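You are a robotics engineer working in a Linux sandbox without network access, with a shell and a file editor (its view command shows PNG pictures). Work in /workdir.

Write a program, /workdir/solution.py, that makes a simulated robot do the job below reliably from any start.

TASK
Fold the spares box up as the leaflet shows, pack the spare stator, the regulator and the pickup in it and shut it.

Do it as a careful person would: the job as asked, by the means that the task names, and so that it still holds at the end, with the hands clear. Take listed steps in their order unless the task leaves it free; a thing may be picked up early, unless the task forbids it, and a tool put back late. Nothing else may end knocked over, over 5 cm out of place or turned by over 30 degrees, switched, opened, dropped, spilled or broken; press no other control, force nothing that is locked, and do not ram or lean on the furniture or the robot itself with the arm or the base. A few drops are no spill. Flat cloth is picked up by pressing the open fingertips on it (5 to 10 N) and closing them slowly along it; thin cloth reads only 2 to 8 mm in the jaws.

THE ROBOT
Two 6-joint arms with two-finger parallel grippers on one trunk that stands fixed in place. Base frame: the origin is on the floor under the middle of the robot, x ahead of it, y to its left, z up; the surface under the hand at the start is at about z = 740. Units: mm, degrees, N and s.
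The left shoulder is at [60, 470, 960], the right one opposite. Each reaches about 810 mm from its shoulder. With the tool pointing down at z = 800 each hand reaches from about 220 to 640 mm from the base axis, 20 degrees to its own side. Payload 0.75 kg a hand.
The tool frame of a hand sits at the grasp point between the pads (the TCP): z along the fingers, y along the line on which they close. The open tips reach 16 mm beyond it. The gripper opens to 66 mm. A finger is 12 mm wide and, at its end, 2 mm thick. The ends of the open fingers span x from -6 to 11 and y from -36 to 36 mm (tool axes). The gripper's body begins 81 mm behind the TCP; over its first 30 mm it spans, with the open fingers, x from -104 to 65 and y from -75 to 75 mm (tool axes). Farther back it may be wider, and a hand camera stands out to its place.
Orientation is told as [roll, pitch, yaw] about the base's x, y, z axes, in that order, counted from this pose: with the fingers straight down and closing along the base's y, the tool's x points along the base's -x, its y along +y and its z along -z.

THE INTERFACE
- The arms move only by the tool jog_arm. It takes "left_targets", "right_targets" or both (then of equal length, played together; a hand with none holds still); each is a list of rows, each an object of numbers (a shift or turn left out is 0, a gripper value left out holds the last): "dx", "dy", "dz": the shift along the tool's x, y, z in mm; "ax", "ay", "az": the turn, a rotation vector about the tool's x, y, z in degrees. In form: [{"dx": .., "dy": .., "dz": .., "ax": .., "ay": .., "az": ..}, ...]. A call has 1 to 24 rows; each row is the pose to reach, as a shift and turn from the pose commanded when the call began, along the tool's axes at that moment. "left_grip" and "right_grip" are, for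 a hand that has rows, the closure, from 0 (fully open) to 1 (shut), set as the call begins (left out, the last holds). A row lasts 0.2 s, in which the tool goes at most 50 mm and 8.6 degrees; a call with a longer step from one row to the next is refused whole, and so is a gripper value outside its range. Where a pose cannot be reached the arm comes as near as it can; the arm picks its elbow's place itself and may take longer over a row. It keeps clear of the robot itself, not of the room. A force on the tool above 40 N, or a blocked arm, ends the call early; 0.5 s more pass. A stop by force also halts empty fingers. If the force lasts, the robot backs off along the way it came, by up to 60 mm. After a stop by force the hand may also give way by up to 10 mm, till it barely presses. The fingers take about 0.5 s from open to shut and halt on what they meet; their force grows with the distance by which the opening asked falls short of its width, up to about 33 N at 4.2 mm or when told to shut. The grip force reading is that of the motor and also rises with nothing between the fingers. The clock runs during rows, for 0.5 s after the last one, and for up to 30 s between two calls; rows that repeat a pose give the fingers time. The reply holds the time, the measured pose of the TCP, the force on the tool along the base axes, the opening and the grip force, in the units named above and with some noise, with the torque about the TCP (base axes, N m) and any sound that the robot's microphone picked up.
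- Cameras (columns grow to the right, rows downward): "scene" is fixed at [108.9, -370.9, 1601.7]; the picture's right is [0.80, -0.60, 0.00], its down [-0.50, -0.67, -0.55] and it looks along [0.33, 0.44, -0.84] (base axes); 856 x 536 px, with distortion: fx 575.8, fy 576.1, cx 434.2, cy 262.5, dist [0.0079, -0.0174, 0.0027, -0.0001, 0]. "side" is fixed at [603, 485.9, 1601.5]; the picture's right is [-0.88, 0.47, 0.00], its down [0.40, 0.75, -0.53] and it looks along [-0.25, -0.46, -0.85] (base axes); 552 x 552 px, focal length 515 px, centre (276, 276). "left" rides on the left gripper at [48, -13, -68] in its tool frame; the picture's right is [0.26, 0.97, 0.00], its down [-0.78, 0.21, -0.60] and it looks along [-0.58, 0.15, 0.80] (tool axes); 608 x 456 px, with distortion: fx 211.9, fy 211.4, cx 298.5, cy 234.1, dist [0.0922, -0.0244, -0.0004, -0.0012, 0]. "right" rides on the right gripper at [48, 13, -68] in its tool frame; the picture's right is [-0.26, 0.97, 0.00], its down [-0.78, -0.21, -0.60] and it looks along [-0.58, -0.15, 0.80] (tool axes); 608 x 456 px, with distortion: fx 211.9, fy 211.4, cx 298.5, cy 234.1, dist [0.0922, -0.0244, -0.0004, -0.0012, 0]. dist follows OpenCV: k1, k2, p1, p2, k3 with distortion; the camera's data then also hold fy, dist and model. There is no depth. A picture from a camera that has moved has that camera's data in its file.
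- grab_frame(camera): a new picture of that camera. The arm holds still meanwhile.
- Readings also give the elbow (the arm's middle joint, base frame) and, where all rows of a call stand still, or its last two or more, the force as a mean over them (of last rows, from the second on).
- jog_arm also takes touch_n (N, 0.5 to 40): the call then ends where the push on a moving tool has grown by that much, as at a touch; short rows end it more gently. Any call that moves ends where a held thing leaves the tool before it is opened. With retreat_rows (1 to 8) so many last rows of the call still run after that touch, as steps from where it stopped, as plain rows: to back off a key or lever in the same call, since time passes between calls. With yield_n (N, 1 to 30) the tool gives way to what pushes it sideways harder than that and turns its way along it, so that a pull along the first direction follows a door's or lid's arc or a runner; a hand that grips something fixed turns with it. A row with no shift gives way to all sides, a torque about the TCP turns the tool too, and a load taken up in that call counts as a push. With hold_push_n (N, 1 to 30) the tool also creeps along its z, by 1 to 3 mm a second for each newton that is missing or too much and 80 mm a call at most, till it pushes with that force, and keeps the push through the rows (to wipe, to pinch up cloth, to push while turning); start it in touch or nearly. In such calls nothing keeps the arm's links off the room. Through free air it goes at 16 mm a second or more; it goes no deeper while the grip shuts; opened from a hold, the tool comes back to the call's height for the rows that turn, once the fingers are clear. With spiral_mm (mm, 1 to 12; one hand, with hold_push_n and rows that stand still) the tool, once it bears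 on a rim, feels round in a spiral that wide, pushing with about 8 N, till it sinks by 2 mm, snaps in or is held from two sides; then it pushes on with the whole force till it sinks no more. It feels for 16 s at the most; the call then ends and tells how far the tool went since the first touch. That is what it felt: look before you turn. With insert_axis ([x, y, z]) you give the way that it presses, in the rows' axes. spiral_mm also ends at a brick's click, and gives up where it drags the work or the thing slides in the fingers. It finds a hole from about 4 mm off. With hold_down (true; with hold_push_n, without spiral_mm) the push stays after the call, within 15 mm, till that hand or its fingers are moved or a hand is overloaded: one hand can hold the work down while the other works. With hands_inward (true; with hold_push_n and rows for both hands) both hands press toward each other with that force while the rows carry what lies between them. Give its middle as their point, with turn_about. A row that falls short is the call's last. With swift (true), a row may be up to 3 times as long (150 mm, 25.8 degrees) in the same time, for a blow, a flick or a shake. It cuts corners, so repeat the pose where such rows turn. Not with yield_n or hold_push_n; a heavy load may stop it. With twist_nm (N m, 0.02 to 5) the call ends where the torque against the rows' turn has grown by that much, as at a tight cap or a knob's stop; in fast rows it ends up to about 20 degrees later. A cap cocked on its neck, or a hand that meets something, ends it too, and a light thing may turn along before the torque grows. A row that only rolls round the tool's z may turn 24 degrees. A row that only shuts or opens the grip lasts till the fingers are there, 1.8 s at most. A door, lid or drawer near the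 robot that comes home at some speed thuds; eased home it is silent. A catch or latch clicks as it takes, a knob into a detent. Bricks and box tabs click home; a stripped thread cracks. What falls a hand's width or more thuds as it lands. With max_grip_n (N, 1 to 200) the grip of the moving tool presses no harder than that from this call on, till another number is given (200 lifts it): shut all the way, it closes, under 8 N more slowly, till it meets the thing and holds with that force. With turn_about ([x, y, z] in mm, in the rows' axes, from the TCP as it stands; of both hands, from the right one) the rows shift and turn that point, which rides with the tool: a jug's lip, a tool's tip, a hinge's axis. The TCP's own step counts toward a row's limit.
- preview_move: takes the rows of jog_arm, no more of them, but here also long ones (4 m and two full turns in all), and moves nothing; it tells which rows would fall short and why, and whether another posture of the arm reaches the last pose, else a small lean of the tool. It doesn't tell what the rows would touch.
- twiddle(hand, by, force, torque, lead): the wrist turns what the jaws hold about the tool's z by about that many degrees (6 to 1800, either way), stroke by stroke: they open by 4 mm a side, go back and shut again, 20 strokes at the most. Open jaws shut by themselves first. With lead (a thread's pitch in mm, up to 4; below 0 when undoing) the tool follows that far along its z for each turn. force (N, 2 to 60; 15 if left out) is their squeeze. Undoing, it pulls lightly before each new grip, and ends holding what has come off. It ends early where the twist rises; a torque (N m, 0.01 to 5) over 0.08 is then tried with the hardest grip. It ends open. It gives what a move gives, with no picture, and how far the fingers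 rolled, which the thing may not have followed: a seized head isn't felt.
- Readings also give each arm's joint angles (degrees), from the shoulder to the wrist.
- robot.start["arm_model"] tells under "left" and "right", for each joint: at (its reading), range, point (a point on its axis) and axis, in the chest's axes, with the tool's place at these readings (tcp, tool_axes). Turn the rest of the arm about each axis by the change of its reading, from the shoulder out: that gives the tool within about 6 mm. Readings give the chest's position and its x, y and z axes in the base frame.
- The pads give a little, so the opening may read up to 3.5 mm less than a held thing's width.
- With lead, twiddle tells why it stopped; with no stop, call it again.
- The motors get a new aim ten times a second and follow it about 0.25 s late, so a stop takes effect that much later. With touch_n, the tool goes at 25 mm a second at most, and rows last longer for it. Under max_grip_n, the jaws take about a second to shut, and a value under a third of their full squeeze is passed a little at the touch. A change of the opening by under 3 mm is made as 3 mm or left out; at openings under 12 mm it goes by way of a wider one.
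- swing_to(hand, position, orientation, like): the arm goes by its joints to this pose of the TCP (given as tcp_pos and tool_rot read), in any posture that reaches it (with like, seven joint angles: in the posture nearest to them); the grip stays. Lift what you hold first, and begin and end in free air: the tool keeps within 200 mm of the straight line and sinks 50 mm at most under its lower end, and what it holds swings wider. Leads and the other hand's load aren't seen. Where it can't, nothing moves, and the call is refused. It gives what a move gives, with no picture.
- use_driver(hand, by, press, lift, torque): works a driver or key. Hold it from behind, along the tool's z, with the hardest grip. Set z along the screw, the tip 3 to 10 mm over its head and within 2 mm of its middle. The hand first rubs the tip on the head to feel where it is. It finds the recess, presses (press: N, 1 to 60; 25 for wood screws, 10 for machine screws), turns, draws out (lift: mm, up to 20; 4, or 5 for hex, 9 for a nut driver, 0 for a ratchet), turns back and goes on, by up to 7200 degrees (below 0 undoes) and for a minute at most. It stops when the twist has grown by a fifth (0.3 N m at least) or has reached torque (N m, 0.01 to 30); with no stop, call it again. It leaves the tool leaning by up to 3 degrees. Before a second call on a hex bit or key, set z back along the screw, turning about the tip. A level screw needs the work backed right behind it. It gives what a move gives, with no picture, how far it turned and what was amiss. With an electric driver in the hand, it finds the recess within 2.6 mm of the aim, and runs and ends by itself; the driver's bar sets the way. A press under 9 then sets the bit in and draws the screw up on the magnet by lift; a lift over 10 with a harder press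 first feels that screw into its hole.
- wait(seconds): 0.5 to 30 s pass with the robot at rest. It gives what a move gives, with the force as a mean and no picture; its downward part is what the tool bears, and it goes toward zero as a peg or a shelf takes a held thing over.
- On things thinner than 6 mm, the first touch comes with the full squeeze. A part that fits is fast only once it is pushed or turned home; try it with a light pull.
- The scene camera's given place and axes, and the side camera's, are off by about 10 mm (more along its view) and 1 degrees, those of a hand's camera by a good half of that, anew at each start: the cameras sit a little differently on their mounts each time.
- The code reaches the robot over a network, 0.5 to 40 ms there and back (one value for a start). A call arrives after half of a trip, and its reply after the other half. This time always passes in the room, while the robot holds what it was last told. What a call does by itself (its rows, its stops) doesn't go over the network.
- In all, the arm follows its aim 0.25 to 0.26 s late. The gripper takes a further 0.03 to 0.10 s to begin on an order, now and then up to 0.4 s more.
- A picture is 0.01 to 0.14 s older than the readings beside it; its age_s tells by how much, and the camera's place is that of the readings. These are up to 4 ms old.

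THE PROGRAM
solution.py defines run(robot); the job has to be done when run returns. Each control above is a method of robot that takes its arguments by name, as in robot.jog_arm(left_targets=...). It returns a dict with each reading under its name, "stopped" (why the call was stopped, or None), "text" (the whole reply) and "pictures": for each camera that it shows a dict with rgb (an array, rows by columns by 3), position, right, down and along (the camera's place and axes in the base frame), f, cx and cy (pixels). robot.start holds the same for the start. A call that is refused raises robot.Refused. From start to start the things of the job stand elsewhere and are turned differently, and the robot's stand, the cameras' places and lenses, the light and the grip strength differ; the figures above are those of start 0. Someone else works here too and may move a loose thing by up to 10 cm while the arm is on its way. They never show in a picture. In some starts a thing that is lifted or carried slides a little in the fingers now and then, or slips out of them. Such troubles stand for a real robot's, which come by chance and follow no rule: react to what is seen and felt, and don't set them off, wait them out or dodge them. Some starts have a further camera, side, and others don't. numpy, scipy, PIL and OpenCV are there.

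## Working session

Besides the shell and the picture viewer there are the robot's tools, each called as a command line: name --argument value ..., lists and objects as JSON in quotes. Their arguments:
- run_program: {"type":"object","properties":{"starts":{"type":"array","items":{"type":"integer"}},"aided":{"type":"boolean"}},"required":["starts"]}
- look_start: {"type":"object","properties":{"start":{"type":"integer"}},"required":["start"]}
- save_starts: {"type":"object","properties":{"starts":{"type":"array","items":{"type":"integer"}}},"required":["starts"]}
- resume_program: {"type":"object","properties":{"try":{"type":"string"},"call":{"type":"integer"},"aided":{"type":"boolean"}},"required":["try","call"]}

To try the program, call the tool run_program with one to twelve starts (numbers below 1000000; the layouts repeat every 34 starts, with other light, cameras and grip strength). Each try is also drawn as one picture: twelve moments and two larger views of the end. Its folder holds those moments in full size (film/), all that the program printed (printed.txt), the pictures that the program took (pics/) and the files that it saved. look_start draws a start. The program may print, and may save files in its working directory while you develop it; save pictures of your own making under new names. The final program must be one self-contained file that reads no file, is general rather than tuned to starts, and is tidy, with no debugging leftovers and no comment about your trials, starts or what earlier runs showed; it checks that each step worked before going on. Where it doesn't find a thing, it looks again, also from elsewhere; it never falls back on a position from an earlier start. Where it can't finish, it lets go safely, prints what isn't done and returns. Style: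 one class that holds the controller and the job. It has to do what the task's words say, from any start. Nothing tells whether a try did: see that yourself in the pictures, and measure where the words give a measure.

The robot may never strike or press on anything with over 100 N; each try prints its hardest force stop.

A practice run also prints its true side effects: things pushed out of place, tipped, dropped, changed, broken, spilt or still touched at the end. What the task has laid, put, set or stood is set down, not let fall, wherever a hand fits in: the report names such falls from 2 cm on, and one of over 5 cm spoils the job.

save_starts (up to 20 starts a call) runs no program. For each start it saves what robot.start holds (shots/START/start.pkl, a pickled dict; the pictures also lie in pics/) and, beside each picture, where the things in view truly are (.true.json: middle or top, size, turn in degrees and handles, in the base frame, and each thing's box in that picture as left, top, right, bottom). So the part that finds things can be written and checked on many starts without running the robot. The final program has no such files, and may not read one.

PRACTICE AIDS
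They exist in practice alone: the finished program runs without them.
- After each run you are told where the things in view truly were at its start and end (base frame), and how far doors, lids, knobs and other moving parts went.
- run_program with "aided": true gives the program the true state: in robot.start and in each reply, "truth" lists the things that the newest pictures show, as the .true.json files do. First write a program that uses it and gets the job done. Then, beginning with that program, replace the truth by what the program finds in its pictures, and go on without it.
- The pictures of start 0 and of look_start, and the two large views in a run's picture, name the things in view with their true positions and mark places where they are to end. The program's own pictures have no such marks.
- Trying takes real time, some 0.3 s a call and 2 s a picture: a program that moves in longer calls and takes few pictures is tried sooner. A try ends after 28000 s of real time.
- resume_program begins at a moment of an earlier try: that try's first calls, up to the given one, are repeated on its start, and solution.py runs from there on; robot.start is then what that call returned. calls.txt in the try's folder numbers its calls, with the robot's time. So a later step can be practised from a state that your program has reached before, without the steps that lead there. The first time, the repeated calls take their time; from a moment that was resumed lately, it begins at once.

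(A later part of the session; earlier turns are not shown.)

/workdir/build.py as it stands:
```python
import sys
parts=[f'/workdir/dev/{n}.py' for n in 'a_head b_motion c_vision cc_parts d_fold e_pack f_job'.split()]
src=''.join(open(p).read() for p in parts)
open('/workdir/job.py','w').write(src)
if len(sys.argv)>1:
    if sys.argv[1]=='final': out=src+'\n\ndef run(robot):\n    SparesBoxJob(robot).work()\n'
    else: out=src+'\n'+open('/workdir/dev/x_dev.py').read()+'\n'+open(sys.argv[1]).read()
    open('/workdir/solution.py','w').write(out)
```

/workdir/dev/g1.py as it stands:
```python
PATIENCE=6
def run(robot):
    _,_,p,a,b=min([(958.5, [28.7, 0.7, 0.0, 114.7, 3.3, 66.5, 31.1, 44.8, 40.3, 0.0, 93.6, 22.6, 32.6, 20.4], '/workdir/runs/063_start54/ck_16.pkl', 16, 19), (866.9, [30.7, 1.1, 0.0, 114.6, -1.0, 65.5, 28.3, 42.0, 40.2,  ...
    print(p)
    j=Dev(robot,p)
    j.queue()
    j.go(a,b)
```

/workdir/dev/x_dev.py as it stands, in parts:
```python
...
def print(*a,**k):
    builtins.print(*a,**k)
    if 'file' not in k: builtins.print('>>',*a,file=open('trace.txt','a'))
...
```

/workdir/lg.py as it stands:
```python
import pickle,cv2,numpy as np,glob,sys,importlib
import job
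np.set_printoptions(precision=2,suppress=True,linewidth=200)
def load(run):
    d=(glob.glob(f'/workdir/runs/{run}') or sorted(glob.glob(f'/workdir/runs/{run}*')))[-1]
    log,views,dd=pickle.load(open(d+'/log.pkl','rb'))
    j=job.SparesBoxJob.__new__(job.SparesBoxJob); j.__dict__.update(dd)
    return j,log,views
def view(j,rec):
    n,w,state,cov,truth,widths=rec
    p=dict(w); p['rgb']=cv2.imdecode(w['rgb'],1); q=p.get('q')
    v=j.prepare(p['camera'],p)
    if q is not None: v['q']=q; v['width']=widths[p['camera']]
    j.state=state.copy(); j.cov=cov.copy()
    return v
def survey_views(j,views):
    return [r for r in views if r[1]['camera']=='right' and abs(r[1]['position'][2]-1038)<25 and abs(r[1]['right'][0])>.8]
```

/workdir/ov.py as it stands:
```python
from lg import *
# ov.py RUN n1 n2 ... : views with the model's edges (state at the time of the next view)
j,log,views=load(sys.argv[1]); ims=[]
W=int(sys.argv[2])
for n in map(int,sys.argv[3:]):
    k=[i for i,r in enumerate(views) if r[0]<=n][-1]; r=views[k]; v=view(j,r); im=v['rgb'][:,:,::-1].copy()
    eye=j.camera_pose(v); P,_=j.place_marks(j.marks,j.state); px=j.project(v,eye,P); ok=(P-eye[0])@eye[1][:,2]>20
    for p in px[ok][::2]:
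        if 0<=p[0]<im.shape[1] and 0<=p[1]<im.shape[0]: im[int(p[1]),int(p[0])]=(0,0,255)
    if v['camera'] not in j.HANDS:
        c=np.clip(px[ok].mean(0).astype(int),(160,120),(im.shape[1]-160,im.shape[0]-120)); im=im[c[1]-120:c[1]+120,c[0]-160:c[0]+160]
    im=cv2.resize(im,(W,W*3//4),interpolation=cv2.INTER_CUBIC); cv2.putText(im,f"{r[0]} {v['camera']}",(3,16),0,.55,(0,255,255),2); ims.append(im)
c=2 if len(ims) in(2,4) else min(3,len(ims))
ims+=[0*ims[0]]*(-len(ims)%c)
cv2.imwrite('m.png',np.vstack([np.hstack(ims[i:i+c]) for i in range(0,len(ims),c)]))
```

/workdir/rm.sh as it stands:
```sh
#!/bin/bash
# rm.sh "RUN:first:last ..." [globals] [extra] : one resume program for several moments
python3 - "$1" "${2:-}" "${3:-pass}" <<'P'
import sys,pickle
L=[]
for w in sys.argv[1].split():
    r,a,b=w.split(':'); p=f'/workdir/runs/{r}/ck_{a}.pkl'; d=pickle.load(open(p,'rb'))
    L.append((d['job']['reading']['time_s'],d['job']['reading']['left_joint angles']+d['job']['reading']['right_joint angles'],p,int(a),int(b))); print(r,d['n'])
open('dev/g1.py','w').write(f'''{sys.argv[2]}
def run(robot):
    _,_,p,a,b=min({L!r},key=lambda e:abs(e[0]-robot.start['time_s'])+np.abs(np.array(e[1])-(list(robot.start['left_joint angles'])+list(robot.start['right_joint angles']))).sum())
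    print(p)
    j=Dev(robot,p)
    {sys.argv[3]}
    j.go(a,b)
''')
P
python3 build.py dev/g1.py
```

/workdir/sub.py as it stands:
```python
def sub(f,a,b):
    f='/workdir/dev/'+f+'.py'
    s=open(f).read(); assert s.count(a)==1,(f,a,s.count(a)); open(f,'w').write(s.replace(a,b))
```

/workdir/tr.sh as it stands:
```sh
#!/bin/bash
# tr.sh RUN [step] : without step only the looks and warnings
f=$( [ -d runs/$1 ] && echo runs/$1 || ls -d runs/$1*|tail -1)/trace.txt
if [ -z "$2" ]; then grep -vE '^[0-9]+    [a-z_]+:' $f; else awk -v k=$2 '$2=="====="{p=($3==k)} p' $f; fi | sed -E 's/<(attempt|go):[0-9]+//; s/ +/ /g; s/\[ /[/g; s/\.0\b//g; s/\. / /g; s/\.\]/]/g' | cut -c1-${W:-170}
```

```bash
cd /workdir; cat dev/d_fold.py
```

```text
    # ------------------------------------------------------------------ handling the card

    def angle(self, crease):
        return self.state[self.slot[crease]]

    def other(self, hand):
        return self.HANDS[hand == "left"]

    def place(self):
        """The box's x, y and yaw on the table."""
        return self.state[self.slot["place"]]

    def measure(self, views, creases, shifted):
        """Fits the box's place, and some creases within their ranges of angles. Tells whether the views agree."""
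        before = self.state.copy(), self.cov.copy()
        self.loosen(self.slot["place"], shifted)
        for crease in list(creases) * min(len(creases), 2):
            angles = np.arange(creases[crease][0], creases[crease][1] + 1, 3.0)
            scores = self.scan(views, self.varied(self.slot[crease], angles))
            self.state[self.slot[crease]] = angles[np.argmax(scores - 0.003 * np.abs(angles - self.angle(crease)))]
            self.loosen(self.slot[crease], 4)
        result = self.fit(views, (20, 12, 8, 5, 3, 2, 1.5))
        agreed = result["share"] > 0.27 and result["count"] > 40
        self.state, self.cov = (result["state"], result["cov"]) if agreed else before
        return agreed

    def guess_creases(self, views, creases):
        """Sets some creases to the combination of angles that suits the views best."""
        if creases:
            slots = [self.slot[crease] for crease in creases]
            ranges = [np.linspace(*limits, round(100 ** (1 / max(2, len(creases))))) for limits in creases.values()]
            states = self.varied(slots, [self.state[slots], *itertools.product(*ranges)])
            self.state = states[np.argmax(self.scan(views, states))]

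    def search(self, views, creases):
        """Finds the box in some views wherever it now is. Tells whether they agree."""
        before = self.state.copy(), self.cov.copy()
        yaws = self.place()[2] + np.arange(-45, 46, 3.0)
        for _ in range(2):
            self.guess_creases(views, creases)
            self.state[self.slot["place"]] = self.search_box(views, yaws)
        self.guess_creases(views, creases)
        if self.measure(views, creases, (15, 15, 6)) and self.measure(views, creases, (4, 4, 2)):
            return True
        self.state, self.cov = before
        return False

    def look(self, creases=None, cameras=None, shifted=(4, 4, 2), anywhere=False):
        """Measures the box, with the other cameras too if the given ones don't suffice."""
        views, every = {}, (*self.HANDS, *self.fixed_cameras)
        for group in dict.fromkeys((cameras or every, every)):
            views.update({camera: self.grab(camera) for camera in group if camera not in views})
            if self.measure(list(views.values()), creases or {}, shifted):
                return
        if not (anywhere and self.search(list(views.values()), {})):
            raise self.Setback("the box isn't seen where it was")

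    def relocate(self):
        """With the hands free, finds the box wherever it now is."""
        for hand in (None, *self.HANDS):
            if hand:
                self.travel({hand: (np.array([350.0, 90 if hand == "left" else -130, 990]), self.aimed(hand)[1])})
            views = [self.grab(camera) for camera in (*self.HANDS, *self.fixed_cameras)]
            if hand:
                self.park(hand)
            if self.search(views, self.loose):
                return
        raise self.Setback("the box isn't to be seen")

    def touch_down(self, hand, point, R, side=0.0, within=1.5):
        """Sets a fingertip down on a point of the box frame. Returns the height at which it reads there."""
        corner = max(-(R @ (x, 2 * np.sign(side), 0))[2] for x in (-9, 8))
        point = np.array(point, float) + (0, 0, corner)
        self.move({hand: [self.at(point + (0, 0, 9), R, side)]}, free=True)
        self.settle(hand, within=within)
        for depth in (-1, 3, 7):
            self.move({hand: [self.at(point - (0, 0, depth), R, side)]}, step=4, push={hand: (0, 0, -3)})
            if self.effort(hand)[2] < -2:
                self.aim[hand] = self.joints(hand)
                return self.tip(hand, side)[2]
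        raise self.Setback("the fingertip met nothing")

    def bear(self, hand, down, across=(0, 0)):
        """Sets the force with which a hand presses where it stands, across being in the box frame."""
        (p, R), aimed = self.pose(hand), self.aimed(hand)[1]
        pose = p + self.TIP * (R[:, 2] - aimed[:, 2]), aimed
        self.move({hand: [pose] * 2}, push={hand: self.force((*across, -down))})
        lack = down + self.FRICTION - self.reading[hand + "_contact_force"][2]
        if abs(lack) > 4:
            self.move({hand: [pose] * 2}, push={hand: self.force((*across, -down - np.clip(lack, -6, 10)))})

    def hold(self, hand, u, v, tilt=28.0, narrow=False, turned=0.0, alone=True):
        """Presses the card onto the table with both fingertips, set apart across the box or else together."""
        way, turn = 1 if hand == "right" else -1, self.turn([0, 0, turned])
        if self.holds.get(hand) == (u, v, turned) and np.linalg.norm((self.tip(hand) - turn @ (u, v, 0))[:2]) < 12:
            return
        R = turn @ self.tool(0 if narrow else 90 * way, tilt, 90 * way)
        if alone:
            self.park(self.other(hand))
        self.rise(hand, 90)
        self.approach(hand, self.at(turn @ (u, v, 80), R))
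        self.grip(hand, 0 if narrow else 66)
        self.look(cameras=(hand, "scene"))
        self.touch_down(hand, turn @ (u, v, self.CARD), R, within=5)
        self.bear(hand, 10)
        self.holds[hand] = u, v, turned

    def drag(self, goal):
        """Slides the box under the hands that hold it down, toward an x, y and yaw on the table."""
        def fingertips():
            ends = [p + side * R[:, 1] for p, R in map(self.pose, self.holds) for side in (-33, 33)]
            return np.array(ends) @ (1, 1j, 0)

        def carried(pose, place):
            turn = self.turn([0, 0, place[2] - start[2]])
            return np.r_[place[:2], 0] + turn @ (pose[0] - np.r_[start[:2], 0]), turn @ pose[1]

        for hand in self.holds:
            self.bear(hand, 10)
        poses, before = {hand: self.pose(hand) for hand in self.holds}, fingertips()
        start, aim = self.place(), np.array(goal, float)
        for _ in range(2):
            miss = goal - self.place()
            if np.linalg.norm(miss[:2]) < 4 and abs(miss[2]) < 1.5:
                break
            places = np.linspace(aim - miss, aim, int(abs(miss[2]) / 10) + 2)[1:]
            paths = {hand: [carried(pose, place) for place in places] for hand, pose in poses.items()}
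            ways = {hand: (path[-1][0] - self.pose(hand)[0])[:2] for hand, path in paths.items()}
            self.move(paths, push={h: (*(4.5 * way / max(np.linalg.norm(way), 5)), -10) for h, way in ways.items()})
            after = fingertips()
            turned = np.angle(np.vdot(before - before.mean(), after - after.mean()))
            middle = after.mean() + np.exp(1j * turned) * (complex(*start[:2]) - before.mean())
            self.state[self.slot["place"]] = middle.real, middle.imag, start[2] + np.degrees(turned)
            aim += np.clip(goal - self.place(), (-10, -10, -5), (10, 10, 5))
        for hand in self.holds:
            self.bear(hand, 10)
        self.look(shifted=(10, 10, 8), anywhere=True)

    def flap_frame(self, hinge, outward):
        """For a flap: a function from (distance, lift, angle) to the box frame, and its outward direction."""
        out = self.turn([0, 0, outward])[:, 0]

        def point(distance, lift, angle):
            c, s = np.cos(np.radians(angle)), np.sin(np.radians(angle))
            return np.r_[hinge, 1.5] + (distance * c - lift * s) * out + (0, 0, distance * s + lift * c)

        return point, out

    def start_flap(self, hand, hinge, outward, length, R, force=10.0, top=40.0):
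        """Presses a fingertip against the edge of a flat flap and lifts it, so that it stays ajar."""
        point, out = self.flap_frame(hinge, outward)
        side = 33.0 * np.sign(R[:, 1] @ out)
        landing = point(length + 5, -1.5, 0)
        above = landing + (0, 0, 52) - 70 * (R[:, 2] @ out) * out
        self.approach(hand, self.at(above, R, side))
        self.grip(hand, 66)
        self.look(cameras=self.HANDS)
        table = self.touch_down(hand, landing, R, side)
        if table > 9:
            raise self.Setback("the fingertip came down on the card")
        bias = np.array([0, 0, table])
        edge = self.at(point(length, -1.5, 0) + bias, R, side)
        self.move({hand: [edge] * 2}, step=3, push={hand: self.force(-force * out + (0, 0, -3))})
        if self.tip(hand, side)[2] > table + 0.6:
            pushes = [self.force(-a * out + (0, 0, -b)) for a, b in [(4, 8)] * 3 + [(force, 5)] * 2]
            self.move({hand: [edge] * 5}, push={hand: np.array(pushes)})
        self.move({hand: [edge] * 2}, push={hand: self.force(-force * out + (0, 0, -0.5))})
        angles = np.degrees(np.r_[0.3:3:0.5, 3:9:1.0, 9:np.radians(top) * length:max(2.5, length / 30)] / length)
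        pushes = [self.force(point(-force, min(a / 2, 140 / length), a) - point(0, 0, a)) for a in angles]
        self.move({hand: [self.at(point(length, -1.5, a) + bias, R, side) for a in angles]}, step=50,
                  push={hand: np.array(pushes)})
        self.move({hand: [self.at(point(length + 8, 0, top) + (0, 0, 15), R, side),
                          self.at(landing + (0, 0, max(50, point(length, 0, top)[2])), R, side)]})
        return table

    def raise_flap(self, hand, hinge, outward, length, R, ajar, table, over, lean=0.0):
        """Gets a fingertip under a flap that stands ajar and folds it over to the given angle."""
        point, out = self.flap_frame(hinge, outward)
        sign = np.sign(R[:, 1] @ out)
        bias = np.array([0, 0, table])
        under = min(14.0, point(length, -1.5, ajar)[2] - 1)

        def pose(a, half=12.0):
            axes = self.turn(np.cross((0, 0, 1), out) * np.interp(a, (50, 125), (0, lean))) @ R
            if a > 90:
                spot = point(length - np.interp(a, (100, 135), (16, 11)), -2, a)
            else:
                spot = point(length, -1.5, a) + np.interp(a, (45, 80), (under, 16)) * R[:, 2] / -R[2, 2]
            return self.at(spot + bias, axes, sign * half)

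        def push(a, force=4.5):
            if a < 80:
                return self.force(-np.interp(a, (45, 75), (6, force)) * out + (0, 0, np.interp(a, (20, 70), (3, 0))))
            across = min(force, 2 + 0.6 * force) * np.sin(np.radians(a))
            return self.force(-across * out + (0, 0, force * np.cos(np.radians(a))))

        start = pose(ajar, 33)
        self.approach(hand, (start[0] + self.force(10 * out), start[1]))
        self.grip(hand, 66)
        self.settle(hand)
        self.move({hand: [start] * 2}, step=3, push={hand: self.force(-5 * out)})
        angles = np.r_[np.arange(ajar, 75, 5), max(ajar, 78)]
        self.move({hand: [pose(a, 33) for a in angles]}, step=50, push={hand: np.array([push(a) for a in angles])})
        angles = np.r_[np.arange(114, over, 7), over]
        self.move({hand: [pose(a) for a in angles]}, step=50, push={hand: np.array([push(a) for a in angles])},
                  **{hand + "_grip": 1 - 24 / 66})
        for force in range(8, 21, 3):
            arm = self.tip(hand, sign * 12) - bias - point(0, 0, 0)
            reached = np.degrees(np.arctan2(arm[2], arm @ out)) + 3
            if reached > over - 1:
                break
            self.move({hand: [pose(over)] * 2}, push={hand: push(over, force)})
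        back = over - 72
        self.move({hand: [pose(a) for a in np.linspace(over, back, 9)]}, step=12)
        p, axes = self.aimed(hand)
        self.move({hand: [(p + self.force(7 * out + (0, 0, 10)), axes), (p + self.force(7 * out + (0, 0, 35)), axes)]})

    def panel_point(self, panel, point, **angles):
        """Where a point of the flat blank is in the box frame, with some creases at other angles."""
        state = self.state.copy()
        for crease, angle in angles.items():
            state[self.slot[crease]] = angle
        (p, R), (origin, axes) = self.panel_frames(state)[panel], self.level_frame()
        return axes.T @ (p + R @ np.r_[point, self.CARD / 2] - origin)

    def fold_ear(self, hand, ear, over):
        """Takes an ear by its upper edge and swings it in."""
        s, end = 1 if ear[-1] == "+" else -1, 1 if ear.startswith("back") else -1
        side, spot = "side" + ear[-1], (134 * s, 115 * end)

        def pose(angle, lean, above=0.0):
            point = self.panel_point(ear, spot, **{ear: angle, side: lean})
            yaw = np.clip(s * end * (angle - 90) + self.place()[2], -103, 103) - self.place()[2]
            return self.at(point + (0, 0, above), self.tool(yaw))

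        start, lean = self.angle(ear), self.angle(side)
        self.grip(hand, 36)
        self.approach(hand, pose(start, lean, 50))
        self.look({ear: (start - 15, start + 15), side: (lean - 12, lean + 12)}, self.HANDS)
        start, lean = self.angle(ear), self.angle(side)
        self.move({hand: [pose(start, lean)]}, free=True)
        self.settle(hand, within=2)
        self.grip(hand, 0)
        while over > 150 and self.inverse(hand, pose(over, 83))[1] < 1:
            over -= 3
        self.move({hand: [pose(a, 83) for a in np.linspace(start, over, 24)]}, step=20)
        self.move({hand: [pose(a, 83) for a in np.linspace(over, over - 75, 8)]}, step=20)
        self.grip(hand, 36)
        self.move({hand: [pose(over - 75, 83, 50)]}, step=20)
        self.state[self.slot[ear]] = over - 80

    def shift(self, hand, goal):
        """Drags the box, which the hand holds down, to the goal. One hand can turn it only a little."""
        steer = 9 if abs(self.holds[hand][1]) < 100 else 2
        beyond = np.zeros(3)
        for slack in (1.2, 1.4, 1.7, 2, 2.4):
            miss = goal - self.place()
            if np.linalg.norm(miss[:2]) < 10 * slack and (abs(miss[2]) < 5 * slack or steer < 5):
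                return
            self.park(self.other(hand))
            self.drag(self.place() + np.clip(miss + beyond, (-300, -300, -steer), (300, 300, steer)))
            beyond = np.clip(goal - self.place(), (-8, -8, -4), (8, 8, 4)) * 0.7
        raise self.Setback("the box doesn't follow the hand")

    def bring_near(self, goal, reach, turn):
        """Brings the box within that reach and turn of the goal. To turn it, each hand sets a fingertip on it."""
        for _ in range(9):
            miss = goal - self.place()
            distance, askew = np.linalg.norm(miss[:2]), abs(miss[2]) > turn
            if distance > (85 if askew else reach):
                v, tilt = (18, 15) if self.angle("side+") > 45 else (45, 0)
                self.hold("left", 0, v, tilt, turned=180 * (abs(miss[2]) > 90))
                self.shift("left", goal - askew * np.r_[55 * miss[:2] / distance, miss[2]])
            elif askew:
                stroke = np.clip(miss[2], -46, 46)
                for hand, v in ("left", 112), ("right", -112):
                    self.hold(hand, 0, v, 20, narrow=True, turned=miss[2] - stroke / 2, alone=v > 0)
                self.drag(goal if stroke == miss[2] else self.place() + (0, 0, stroke))
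            else:
                return
        raise self.Setback("the box doesn't follow the hands")

    def tow(self, goal):
        """Takes the box by its front wall and slides it to an x, y and yaw on the table."""
        for slack in (1.2, 1.2, 1.6, 2):
            miss = goal - self.place()
            if np.linalg.norm(miss[:2]) < 10 * slack and abs(miss[2]) < 4 * slack:
                return
            self.park("left")
            self.rise("right", 90)
            self.grip("right", 36)
            self.approach("right", self.at((0, -73, 80), self.tool(0)))
            self.look(cameras=("right", "scene"))
            self.move({"right": [self.at((0, -73, 34), self.tool(0))]}, free=True)
            self.grip("right", 0)
            if self.reading["right_width"] < 4:
                raise self.Setback("the jaws missed the front wall")
            self.state[self.slot["place"]] = goal
            self.move({"right": [self.at((0, -73, 34), self.tool(0))]}, free=True)
            self.settle("right", within=3)
            self.grip("right", 36)
            self.rise("right", 90)
            self.look(shifted=(10, 10, 8), anywhere=True)
        raise self.Setback("the box doesn't follow the hand")

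    def over_front(self, v, z, tilt, side=21.5):
        """The pose in which the fingers come from ahead of the box, the one at y = side being at v and z."""
        return self.at((0, v, z), self.tool(0, tilt, 90), side)

    def raise_front(self, hand):
        """Pushes the front wall upright and tips the inner wall over, ending with a finger on each."""
        pose, nudge = self.over_front, {hand: self.force((0, 2.5, 0))}
        if self.angle("top") + self.angle("inner") > 35:
            self.grip(hand, 43)
            self.approach(hand, pose(-135, 62, 45))
            self.move({hand: [pose(-52, 70, 45)]}, step=6, push=nudge)
            return
        _, v, z = self.panel_point("inner", (0, -183))
        self.approach(hand, pose(v - 30, z + 20, 36, 0))
        self.grip(hand, 0)
        self.move({hand: [pose(v - 14, z - 16, 36, 0)]}, free=True)
        self.move({hand: [pose(v + 2, z - 16, 36, 0)] * 2}, step=4, push=nudge)
        angles = np.linspace(np.arctan2(z - 16, -79 - v), np.pi / 2, 20)[1:]
        radii = np.interp(angles, (0.6, 1.4), (np.hypot(z - 16, -79 - v) - 2, 82))
        self.move({hand: [pose(-79 - r * np.cos(a), r * np.sin(a), 38, 0) for a, r in zip(angles, radii)]}, push=nudge)
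        self.move({hand: [pose(-79, 84, 40)]}, step=7, push=nudge, **{hand + "_grip": 1 - 43 / 66})
        self.arc(hand, 8, 40, -75, (0, 3, -1))

    def arc(self, hand, first, last, hinge, push):
        """Leads the inner finger round the front wall's upper edge. Tells whether the card gave way."""
        angles = np.radians(np.linspace(first, last, int(abs(last - first) / 8) + 1))
        poses = [self.over_front(hinge + 34 * np.sin(a), 53 + 32 * np.cos(a), np.interp(a, (0.3, 1.3), (40, 25)))
                 for a in angles]
        self.move({hand: poses}, step=50, push={hand: self.force(push)})
        return self.miss(hand)[2] > -9

    def roll_front(self, hand):
        """Rolls the inner wall down over the ears, while the outer finger keeps the front wall up."""
        for hinge in (-76, -72, -79):
            self.arc(hand, 56, 72, hinge, (0, 0, -2))
            if self.arc(hand, 80, 112, hinge, (0, 0, -3)) and self.arc(hand, 120, 128, hinge + 1, (0, -2, -4)):
                self.move({hand: [self.over_front(hinge + 27, 24, 12), self.over_front(-50, 16, 0)]}, step=4,
                          push={hand: self.force((0, -1, 0))})
                return
            self.arc(hand, 96, 48, hinge, (0, 0, 0))
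        raise self.Setback("the inner wall doesn't pass the ears")

    def lock_front(self, hand):
        """Pinches the rolled wall and rocks it till both of its tabs have clicked into the floor."""
        self.grip(hand, 0)
        for k, tilt in enumerate((8, 14, 2, -5) + (8, -5) * 3 + (14, -7) * 3):
            if self.clicks >= 2 and k % 2 == 0:
                break
            self.move({hand: [self.at((0, -70, 18), self.tool(0, tilt, 90))] * 2}, step=4)
        self.move({hand: [self.at((0, -71, 18), self.tool(0))]}, step=4)
        self.grip(hand, 36)
        self.rise(hand, 90)

    def behind(self, point):
        """The pose in which the shut fingers come from behind the box to a point of its frame."""
        return self.at(point, self.tool(0, 40, -90), -2)

    def raise_back(self, hand, table):
        """Lifts the lid out of the way with the shut fingers and pushes the back wall upright."""
        lid, wall = self.flap_frame((0, 127.7), 90)[0], self.flap_frame((0, 76.8), 90)[0]
        flank, bias = np.array([0, 0.29, 0.96]), np.array([0, 0, table])
        ajar = self.angle("back") + self.angle("lid")
        path = [lid(143, 0, a) - min(22, lid(143, 0, a)[2] - 4) * flank for a in np.arange(min(ajar, 70), 73, 5)]
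        path += [lid(121, 0, a) for a in (80, 90, 100)]
        self.grip(hand, 0)
        self.approach(hand, self.behind(path[0] + (0, 27, table)))
        self.move({hand: [self.behind(point + bias) for point in path]}, step=15, push={hand: self.force((0, -1, 0))})
        self.move({hand: [self.behind(point + bias) for point in ((0, 121, 45), (0, 133, 22), (0, 136, 7))]}, step=12)
        angles = np.r_[6, 8:89:5]
        path = [wall(52, -1.5, a) - np.interp(a, (20, 75), (0, 10)) * flank for a in angles]
        pushes = [(0, -np.interp(a, (25, 55), (5, 1.5)), np.interp(a, (25, 55), (1.5, 0))) for a in angles]
        self.move({hand: [self.behind(point + bias) for point in path]}, step=50, push={hand: self.force(pushes)})
        self.move({hand: [self.behind(point) for point in ((0, 125, 38), (0, 200, 60))]}, step=12)
```

```bash
cd /workdir; cat > angs.py <<'E'
import pickle,sys
log,views,job=pickle.load(open(f'runs/{sys.argv[1]}/log.pkl','rb'))
keys=sys.argv[2].split(',')
last=None
for n,w,st,cov,tr,wd in views:
    cur=tuple(round(tr[k]['now']) if k in tr else None for k in keys)
    if cur!=last: print(n,dict(zip(keys,cur)))
    last=cur
E
python3 angs.py 076_start60 "left lid wing,right lid wing,left side,right side,left back ear,right back ear,back wall,lid" | awk '$1>590' | cut -c1-200; python3 ov.py 076_start60 900 741 764 >/dev/null
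```

```text
597 {'left lid wing': 86, 'right lid wing': 88, 'left side': 91, 'right side': 90, 'left back ear': 88, 'right back ear': 88, 'back wall': 0, 'lid': 0}
627 {'left lid wing': 86, 'right lid wing': 88, 'left side': 91, 'right side': 90, 'left back ear': 88, 'right back ear': 88, 'back wall': 0, 'lid': 20}
641 {'left lid wing': 86, 'right lid wing': 88, 'left side': 91, 'right side': 90, 'left back ear': 89, 'right back ear': 89, 'back wall': 37, 'lid': 43}
657 {'left lid wing': 86, 'right lid wing': 88, 'left side': 91, 'right side': 90, 'left back ear': 88, 'right back ear': 89, 'back wall': 36, 'lid': 44}
761 {'left lid wing': 83, 'right lid wing': 88, 'left side': 91, 'right side': 90, 'left back ear': 89, 'right back ear': 89, 'back wall': 51, 'lid': 50}
775 {'left lid wing': 83, 'right lid wing': 88, 'left side': 91, 'right side': 90, 'left back ear': 88, 'right back ear': 89, 'back wall': 50, 'lid': 49}
805 {'left lid wing': 81, 'right lid wing': 88, 'left side': 90, 'right side': 90, 'left back ear': 89, 'right back ear': 89, 'back wall': 51, 'lid': 50}
820 {'left lid wing': 81, 'right lid wing': 88, 'left side': 90, 'right side': 90, 'left back ear': 88, 'right back ear': 89, 'back wall': 50, 'lid': 49}
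849 {'left lid wing': 80, 'right lid wing': 88, 'left side': 90, 'right side': 90, 'left back ear': 89, 'right back ear': 89, 'back wall': 51, 'lid': 50}
863 {'left lid wing': 80, 'right lid wing': 88, 'left side': 90, 'right side': 90, 'left back ear': 88, 'right back ear': 89, 'back wall': 50, 'lid': 49}
```

View /workdir/runs/076_start60/film.png

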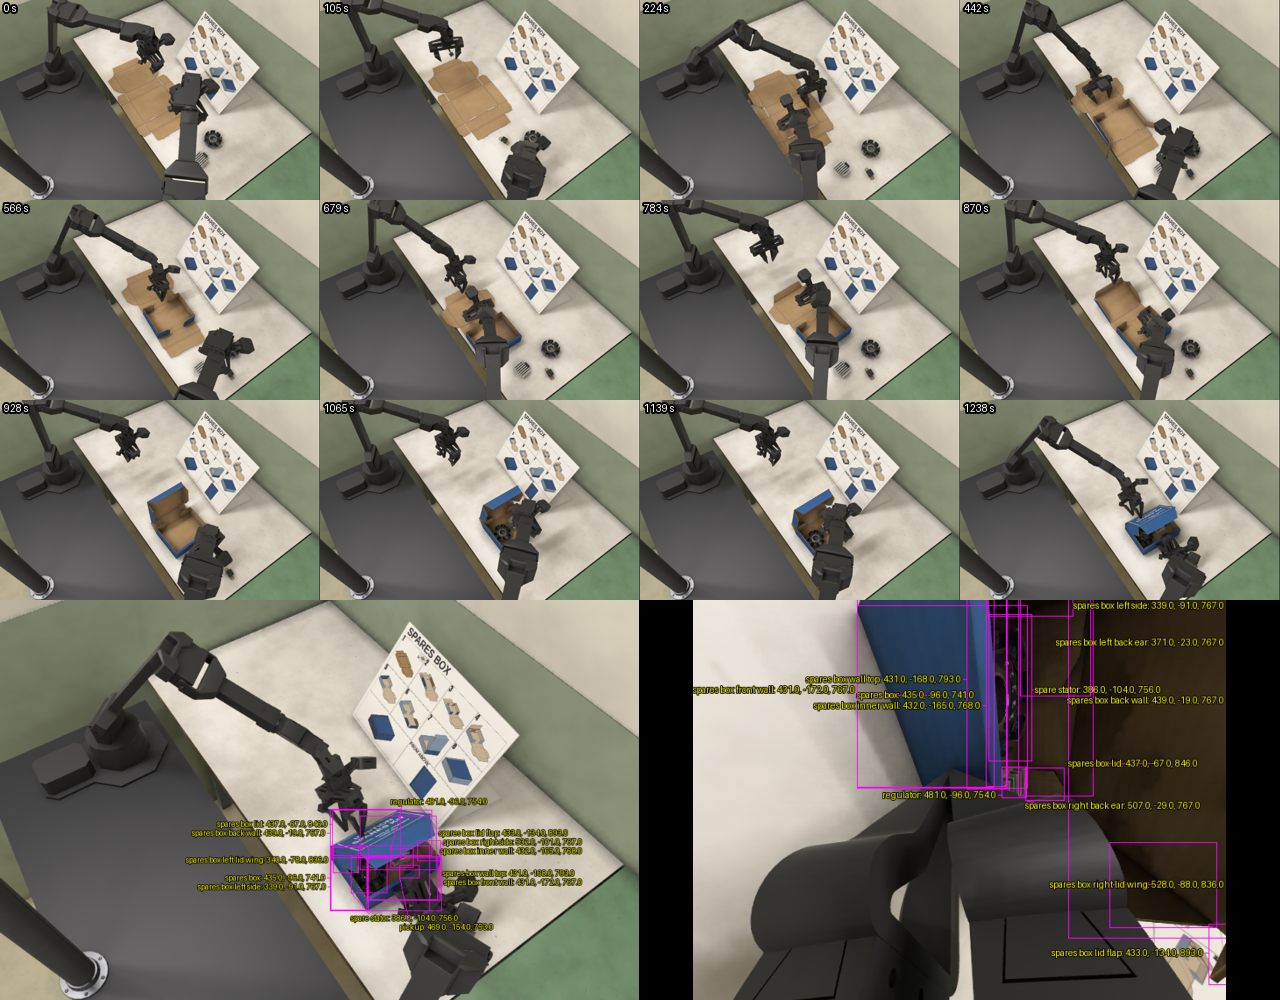

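```bash
cd /workdir; cat > wings.py <<'E'
import pickle,sys,glob,re,os
for r in sorted(glob.glob('runs/0[67]*_start*')):
    if not os.path.exists(r+'/ck_15.pkl'): continue
    t=pickle.load(open(r+'/ck_15.pkl','rb'))
    tr=t['truth']; 
    txt=open(r+'/trace.txt').read()
    w=re.findall(r'(wing[+-])=(\d+)/(\d+)',txt)
    print(r[5:],[round(tr[k]['now'],1) for k in ('left lid wing','right lid wing','left side','right side','lid flap')],[x for x in w if int(x[1])>40],txt.count('wing catches'))
E
python3 wings.py
```

```text
061_start9 [86.5, 89.2, 90.0, 88.7, 77.9] [] 0
062_start0 [86.4, 89.1, 89.8, 89.8, 77.5] [('wing+', '89', '89'), ('wing-', '87', '86')] 0
062_start12 [84.6, 88.8, 89.1, 90.0, 78.4] [('wing+', '88', '89'), ('wing-', '86', '85')] 0
062_start13 [87.6, 89.0, 90.0, 90.0, 76.0] [('wing+', '89', '89'), ('wing-', '88', '88')] 0
062_start14 [86.8, 88.4, 89.9, 89.8, 78.2] [('wing+', '89', '88'), ('wing-', '87', '87')] 0
062_start28 [86.0, 87.4, 89.8, 89.4, 78.2] [('wing+', '87', '87'), ('wing-', '87', '86')] 0
062_start30 [86.9, 89.1, 89.9, 89.9, 80.6] [('wing+', '88', '89'), ('wing-', '88', '87')] 0
062_start33 [87.0, 87.7, 90.2, 90.1, 77.3] [('wing+', '87', '88'), ('wing-', '86', '87')] 0
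063_start38 [86.4, 87.4, 89.7, 89.9, 77.5] [('wing+', '87', '88'), ('wing-', '87', '86')] 0
063_start40 [86.6, 88.7, 89.9, 89.8, 70.6] [('wing+', '88', '89'), ('wing-', '87', '87')] 0
063_start42 [88.0, 89.2, 89.9, 89.9, 69.6] [('wing+', '90', '89'), ('wing-', '86', '88')] 0
063_start44 [86.6, 89.0, 89.9, 89.9, 65.6] [('wing+', '89', '89'), ('wing-', '87', '87')] 0
063_start49 [86.3, 88.2, 90.0, 89.8, 68.8] [('wing+', '89', '88'), ('wing-', '86', '86')] 0
063_start50 [86.9, 88.4, 89.8, 89.8, 68.8] [('wing+', '87', '88'), ('wing-', '88', '87')] 0
063_start54 [88.7, 89.3, 90.0, 90.0, 68.1] [('wing+', '90', '89'), ('wing-', '88', '89')] 0
076_start53 [87.0, 87.1, 90.1, 90.0, 69.2] [('wing+', '87', '87'), ('wing-', '87', '87')] 0
076_start55 [87.9, 88.8, 89.9, 89.9, 69.0] [('wing+', '89', '89'), ('wing-', '88', '88')] 0
076_start56 [86.5, 87.7, 89.9, 89.8, 67.5] [('wing+', '88', '88'), ('wing-', '87', '86')] 0
076_start57 [86.1, 88.1, 90.2, 90.0, 68.5] [('wing+', '88', '88'), ('wing-', '86', '86')] 0
076_start58 [91.4, 88.5, 89.9, 89.9, 67.0] [('wing+', '88', '89'), ('wing-', '92', '91')] 0
076_start59 [87.4, 87.9, 90.5, 88.7, 68.6] [('wing+', '89', '88'), ('wing-', '87', '87')] 0
076_start60 [86.3, 88.2, 90.8, 89.9, 69.4] [('wing+', '88', '88'), ('wing-', '87', '86')] 4
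076_start61 [85.2, 88.5, 89.3, 89.1, 69.1] [('wing+', '88', '88'), ('wing-', '86', '85')] 0
```

```bash
cd /workdir; grep -h "raise_flap:10[56][0-9]<fold_flap" runs/076_start5[3-9]/trace.txt | wc -l; for s in 53 55 56 61; do echo == $s; W=150 ./tr.sh 076_start$s 14 | grep -E "raise_flap|wing-=" | grep -v '!' | tail -8; done; W=150 ./tr.sh 076_start60 13 | grep -E "raise_flap|wing.=" | grep -v '!' | tail -8
```

```text
224
== 53
565 L fold_flap:1512<fold_lid_edge:1588 4 507 0.72 [393.3 -79.3 2.6] [394, -80] 2 wing-=18/17
570 raise_flap:1055<fold_flap:1514 l tip [-100.2 202.6 7.1] miss [1.2 -1 0.5] F [-10 4 3] w 66
571 raise_flap:1057<fold_flap:1514 l tip [-64.3 201.1 36.1] miss [-3.1 -0.9 -1.8] F [-6 4 4] w 66
572 raise_flap:1059<fold_flap:1514 l tip [-49.5 205.8 13.3] miss [0.6 -0.3 1.7] F [-2 0 6] w 23.8
573 raise_flap:1068<fold_flap:1514 l tip [-82.5 203.8 33.6] miss [3 1.7 -0.6] F [2 -4 -2] w 24
574 raise_flap:1070<fold_flap:1514 l tip [-88 205 68.2] miss [1.6 0.5 -0.1] F [-1 2 -2] w 23.8
579 L fold_flap:1516<fold_lid_edge:1588 4 528 0.74 [393.1 -79.4 2.5] [393, -80] 2 wing-=87/87
== 55
559 L fold_flap:1512<fold_lid_edge:1588 4 499 0.62 [393.9 -78.6 2.4] [390, -81] 2 wing-=14/17
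565 raise_flap:1055<fold_flap:1514 l tip [-103.4 202.6 6.7] miss [3.4 0.1 0.6] F [-9 3 3] w 65.9
566 raise_flap:1057<fold_flap:1514 l tip [-64.8 200.8 34.6] miss [-2.5 -0.7 -0.5] F [-7 3 1] w 65.9
567 raise_flap:1059<fold_flap:1514 l tip [-50.8 205.2 12.8] miss [2 0.2 1.8] F [-2 -0 3] w 24.1
568 raise_flap:1068<fold_flap:1514 l tip [-79.6 205.4 32.6] miss [0.3 0 0.1] F [3 -2 -2] w 24.1
569 raise_flap:1070<fold_flap:1514 l tip [-86.6 205.5 67.6] miss [0.4 -0.1 0.2] F [0 0 -2] w 23.8
574 L fold_flap:1516<fold_lid_edge:1588 4 511 0.61 [390.7 -81 2.2] [387, -84] 2 wing-=88/88
== 56
556 L fold_flap:1512<fold_lid_edge:1588 4 428 0.65 [396.8 -76.2 2.5] [398, -78] 2 wing-=19/18
563 raise_flap:1055<fold_flap:1514 l tip [-97 202.8 7.9] miss [-1.7 -1.6 -1 ] F [-7 3 4] w 65.9
564 raise_flap:1057<fold_flap:1514 l tip [-63.2 200.6 36.4] miss [-4.3 -0.6 -2.9] F [-5 4 3] w 65.9
565 raise_flap:1059<fold_flap:1514 l tip [-47.6 205.5 13.8] miss [-1.4 -0 0.4] F [-2 0 4] w 24.1
566 raise_flap:1068<fold_flap:1514 l tip [-79.3 205.5 32.9] miss [-0.3 -0 -0.7] F [2 -2 -1] w 24.1
567 raise_flap:1070<fold_flap:1514 l tip [-86.3 205.3 69.9] miss [-0.3 0.1 -2.6] F [1 -2 -0] w 24.1
572 L fold_flap:1516<fold_lid_edge:1588 4 426 0.62 [396.9 -76.2 2.5] [398, -78] 2 wing-=87/86
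== 61
513 L fold_flap:1512<fold_lid_edge:1588 4 461 0.75 [393.8 -76.3 2.4] [393, -76] 2 wing-=18/18
518 raise_flap:1055<fold_flap:1514 l tip [-98.7 202.2 7.7] miss [-0.2 -0.9 0.2] F [-9 5 4] w 66
519 raise_flap:1057<fold_flap:1514 l tip [-64.8 200.8 35.4] miss [-2.6 -0.7 -0.8] F [-6 3 3] w 66
520 raise_flap:1059<fold_flap:1514 l tip [-49.8 204.2 14.3] miss [0.8 1.3 1 ] F [-3 -1 5] w 24
521 raise_flap:1068<fold_flap:1514 l tip [-80.5 203.6 33.8] miss [1 1.9 -0.5] F [2 -3 -2] w 24
522 raise_flap:1070<fold_flap:1514 l tip [-88.4 205.3 67.3] miss [1.7 0.3 1 ] F [-0 1 -2] w 24
527 L fold_flap:1516<fold_lid_edge:1588 4 457 0.72 [393.7 -76.7 2.4] [392, -77] 2 wing-=86/85
528 L fold_flap:1512<fold_lid_edge:1588 4 485 0.68 [340.1 -73.1 -0.2] [342, -75] 0 wing+=15/17
534 raise_flap:1055<fold_flap:1514 l tip [98.1 196.8 11 ] miss [1.6 5.4 -3 ] F [9 -1 -1] w 66.1
535 raise_flap:1057<fold_flap:1514 l tip [66.9 196 38.4] miss [0.5 4.1 -3.7] F [8 -1 -0] w 66.1
536 raise_flap:1059<fold_flap:1514 l tip [45.2 200.7 12.6] miss [3.7 4.8 2.6] F [2 -2 4] w 24.7
537 raise_flap:1068<fold_flap:1514 l tip [80.5 202.7 33 ] miss [-1 2.8 0.4] F [-4 1 1] w 24.5
538 raise_flap:1070<fold_flap:1514 l tip [88.1 204 69.8] miss [-1.7 1.3 -1.4] F [0 -1 -2] w 24.5
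543 L fold_flap:1516<fold_lid_edge:1588 4 481 0.64 [340.5 -75.6 0.1] [343, -78] 0 wing+=88/88
```

```bash
cd /workdir; W=150 ./tr.sh 076_start58 14 | cut -c1-190 | tail -42; python3 - <<'E'
from sub import sub
sub('f_job','43.2, R, 167, 82, 7 * s)','43.2, R, 176, 89, 7 * s)')
sub('f_job','over, rest = min(over + 4, 172), rest - 2','over, rest = min(over + 4, 180), rest - 1.5')
E
./rm.sh "076_start60:13:14 076_start61:13:14"
```

```text
653 start_flap:1026<fold_flap:1511 l tip [-108 201.3 54.6] miss [-0.1 1.1 -0.8] F [2 -3 -3] w 66.1
657 L fold_flap:1512<fold_lid_edge:1588 4 432 0.61 [392.1 -76 3.3] [393, -74] 3 wing-=17/18
658 bear:941<fold_flap:1509 r tip [18.2 175.5 7 ] miss [0.1 -0.2 -0.1] F [7 5 28] w 65.1
658 ! approach:322<raise_flap:1052 ['left'] {'plat': 0}
660 ! settle:343<raise_flap:1054 ['left'] {'plat': 0}
661 # ["left hand out of reach, approached as far as the arm can: row 1 (row 1: the arm would meet the robot's body; short by 3 mm and 2 degrees)"]
>> Trying to fold the lid's flap and wings: a pose was out of reach.
661 LETGO None
661 ! let_go:1649<let_go:1786 ['left'] {'plat': 0}
662 let_go:1649<let_go:1786 l tip [-117.4 220.4 71.7] miss [1.6 3.8 0.2] F [2 -3 -2] w 66.1
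662 ! rise:298<let_go:1650 ['left'] {'plat': 4}
666 let_go:1649<let_go:1786 r tip [-6.1 129.8 16.1] miss [23.4 10.4 45.9] F [4 5 -2] w 66.1
674 L search:897<relocate:920 4 606 0.61 [373.2 -108.1 6 ] [374, -107] 6 wing-=17/18
674 L search:897<relocate:920 4 608 0.62 [373.2 -108 6 ] [374, -107] 6 wing-=16/18
679 L tow:1147<secure:1583 2 236 0.6 [373.2 -107.9 6 ] [374, -107] 6 
680 tow:1148<secure:1583 r tip [-1.6 -71.4 34.9] miss [1.4 -1.7 -0.9] F [1 0 2] w 36
682 tow:1153<secure:1583 r tip [1.9 -76.4 34.2] miss [-2 3.3 -0.2] F [-3 -3 2] w 8.4
689 L tow:1157<secure:1583 4 429 0.65 [398.7 -78 2.4] [399, -77] 2 
694 L hold:957<secure:1584 2 249 0.56 [398.5 -78.2 2.3] [399, -77] 2 
695 touch_down:928<hold:958 r tip [16.8 175.4 16.3] miss [3.3 -1.5 0.4] F [-5 -4 2] w 66.1
696 touch_down:931<hold:958 r tip [19.7 173.8 7.3] miss [0.3 0 1.4] F [-3 -3 6] w 66.1
697 touch_down:931<hold:958 r tip [21 174.7 7.2] miss [-0.9 -0.9 -2.5] F [-2 -3 6] w 66.1
698 bear:941<hold:959 r tip [21.3 175 6.8] miss [-0.3 -0.5 0.3] F [-1 3 14] w 65.8
699 bear:941<fold_flap:1509 r tip [21 175.8 6.4] miss [0.4 -0.9 0.4] F [4 4 28] w 65.5
707 # ['stops so far: 1, the hardest at 40 N', 'stopped in row 4 (left hand): the force on the tool passed its limit at 40 N (the readings are from af
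>> Trying to fold the lid's flap and wings: stopped in row 4 (left hand): the force on the tool passed its limit at 40 N (the readings are from after 
707 LETGO None
708 let_go:1649<let_go:1786 l tip [-112.8 218.6 68.2] miss [-2.1 3 -0.2] F [2 -3 -2] w 66.1
712 let_go:1649<let_go:1786 r tip [27.1 145.1 85.5] miss [-7.3 -5 -22.9] F [5 6 -1] w 66.1
719 L search:897<relocate:920 4 656 0.66 [399.1 -76.3 2 ] [400, -75] 2 wing-=16/18
719 L search:897<relocate:920 4 656 0.67 [399.2 -76.2 2 ] [400, -75] 2 wing-=17/18
724 L hold:957<secure:1584 2 255 0.59 [399 -76.4 2 ] [400, -75] 2 
725 touch_down:928<hold:958 r tip [19.7 174 15.8] miss [0.3 -0.2 0.9] F [-5 -4 2] w 66.1
726 touch_down:931<hold:958 r tip [19.8 173.2 7.5] miss [0.3 0.7 1.3] F [-5 -5 6] w 66.1
727 bear:941<hold:959 r tip [19.9 173.6 7 ] miss [-0.1 -0.6 0.4] F [1 1 14] w 65.8
728 bear:941<fold_flap:1509 r tip [19.6 174.2 6.6] miss [0.3 -0.7 0.2] F [10 9 25] w 65.1
736 raise_flap:1055<fold_flap:1514 l tip [-107.2 199.2 6.1] miss [7.8 2.6 -1.3] F [-14 10 22] w 66.1
737 raise_flap:1057<fold_flap:1514 l tip [-68.4 204 25.3] miss [1 -4 6.1] F [-7 2 3] w 66.1
738 raise_flap:1059<fold_flap:1514 l tip [-57.2 206.1 9 ] miss [8.2 -0.7 3 ] F [-11 8 23] w 25.5
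739 raise_flap:1068<fold_flap:1514 l tip [-81.9 209.6 23.4] miss [2.3 -4.2 6.7] F [2 -2 -2] w 24.5
740 raise_flap:1070<fold_flap:1514 l tip [-90 209.1 59 ] miss [3.5 -3.8 6.2] F [1 0 -2] w 24.5
745 L fold_flap:1516<fold_lid_edge:1588 4 364 0.55 [398.6 -76.9 1.6] [399, -75] 2 wing-=92/91
076_start60 495
076_start61 427
```

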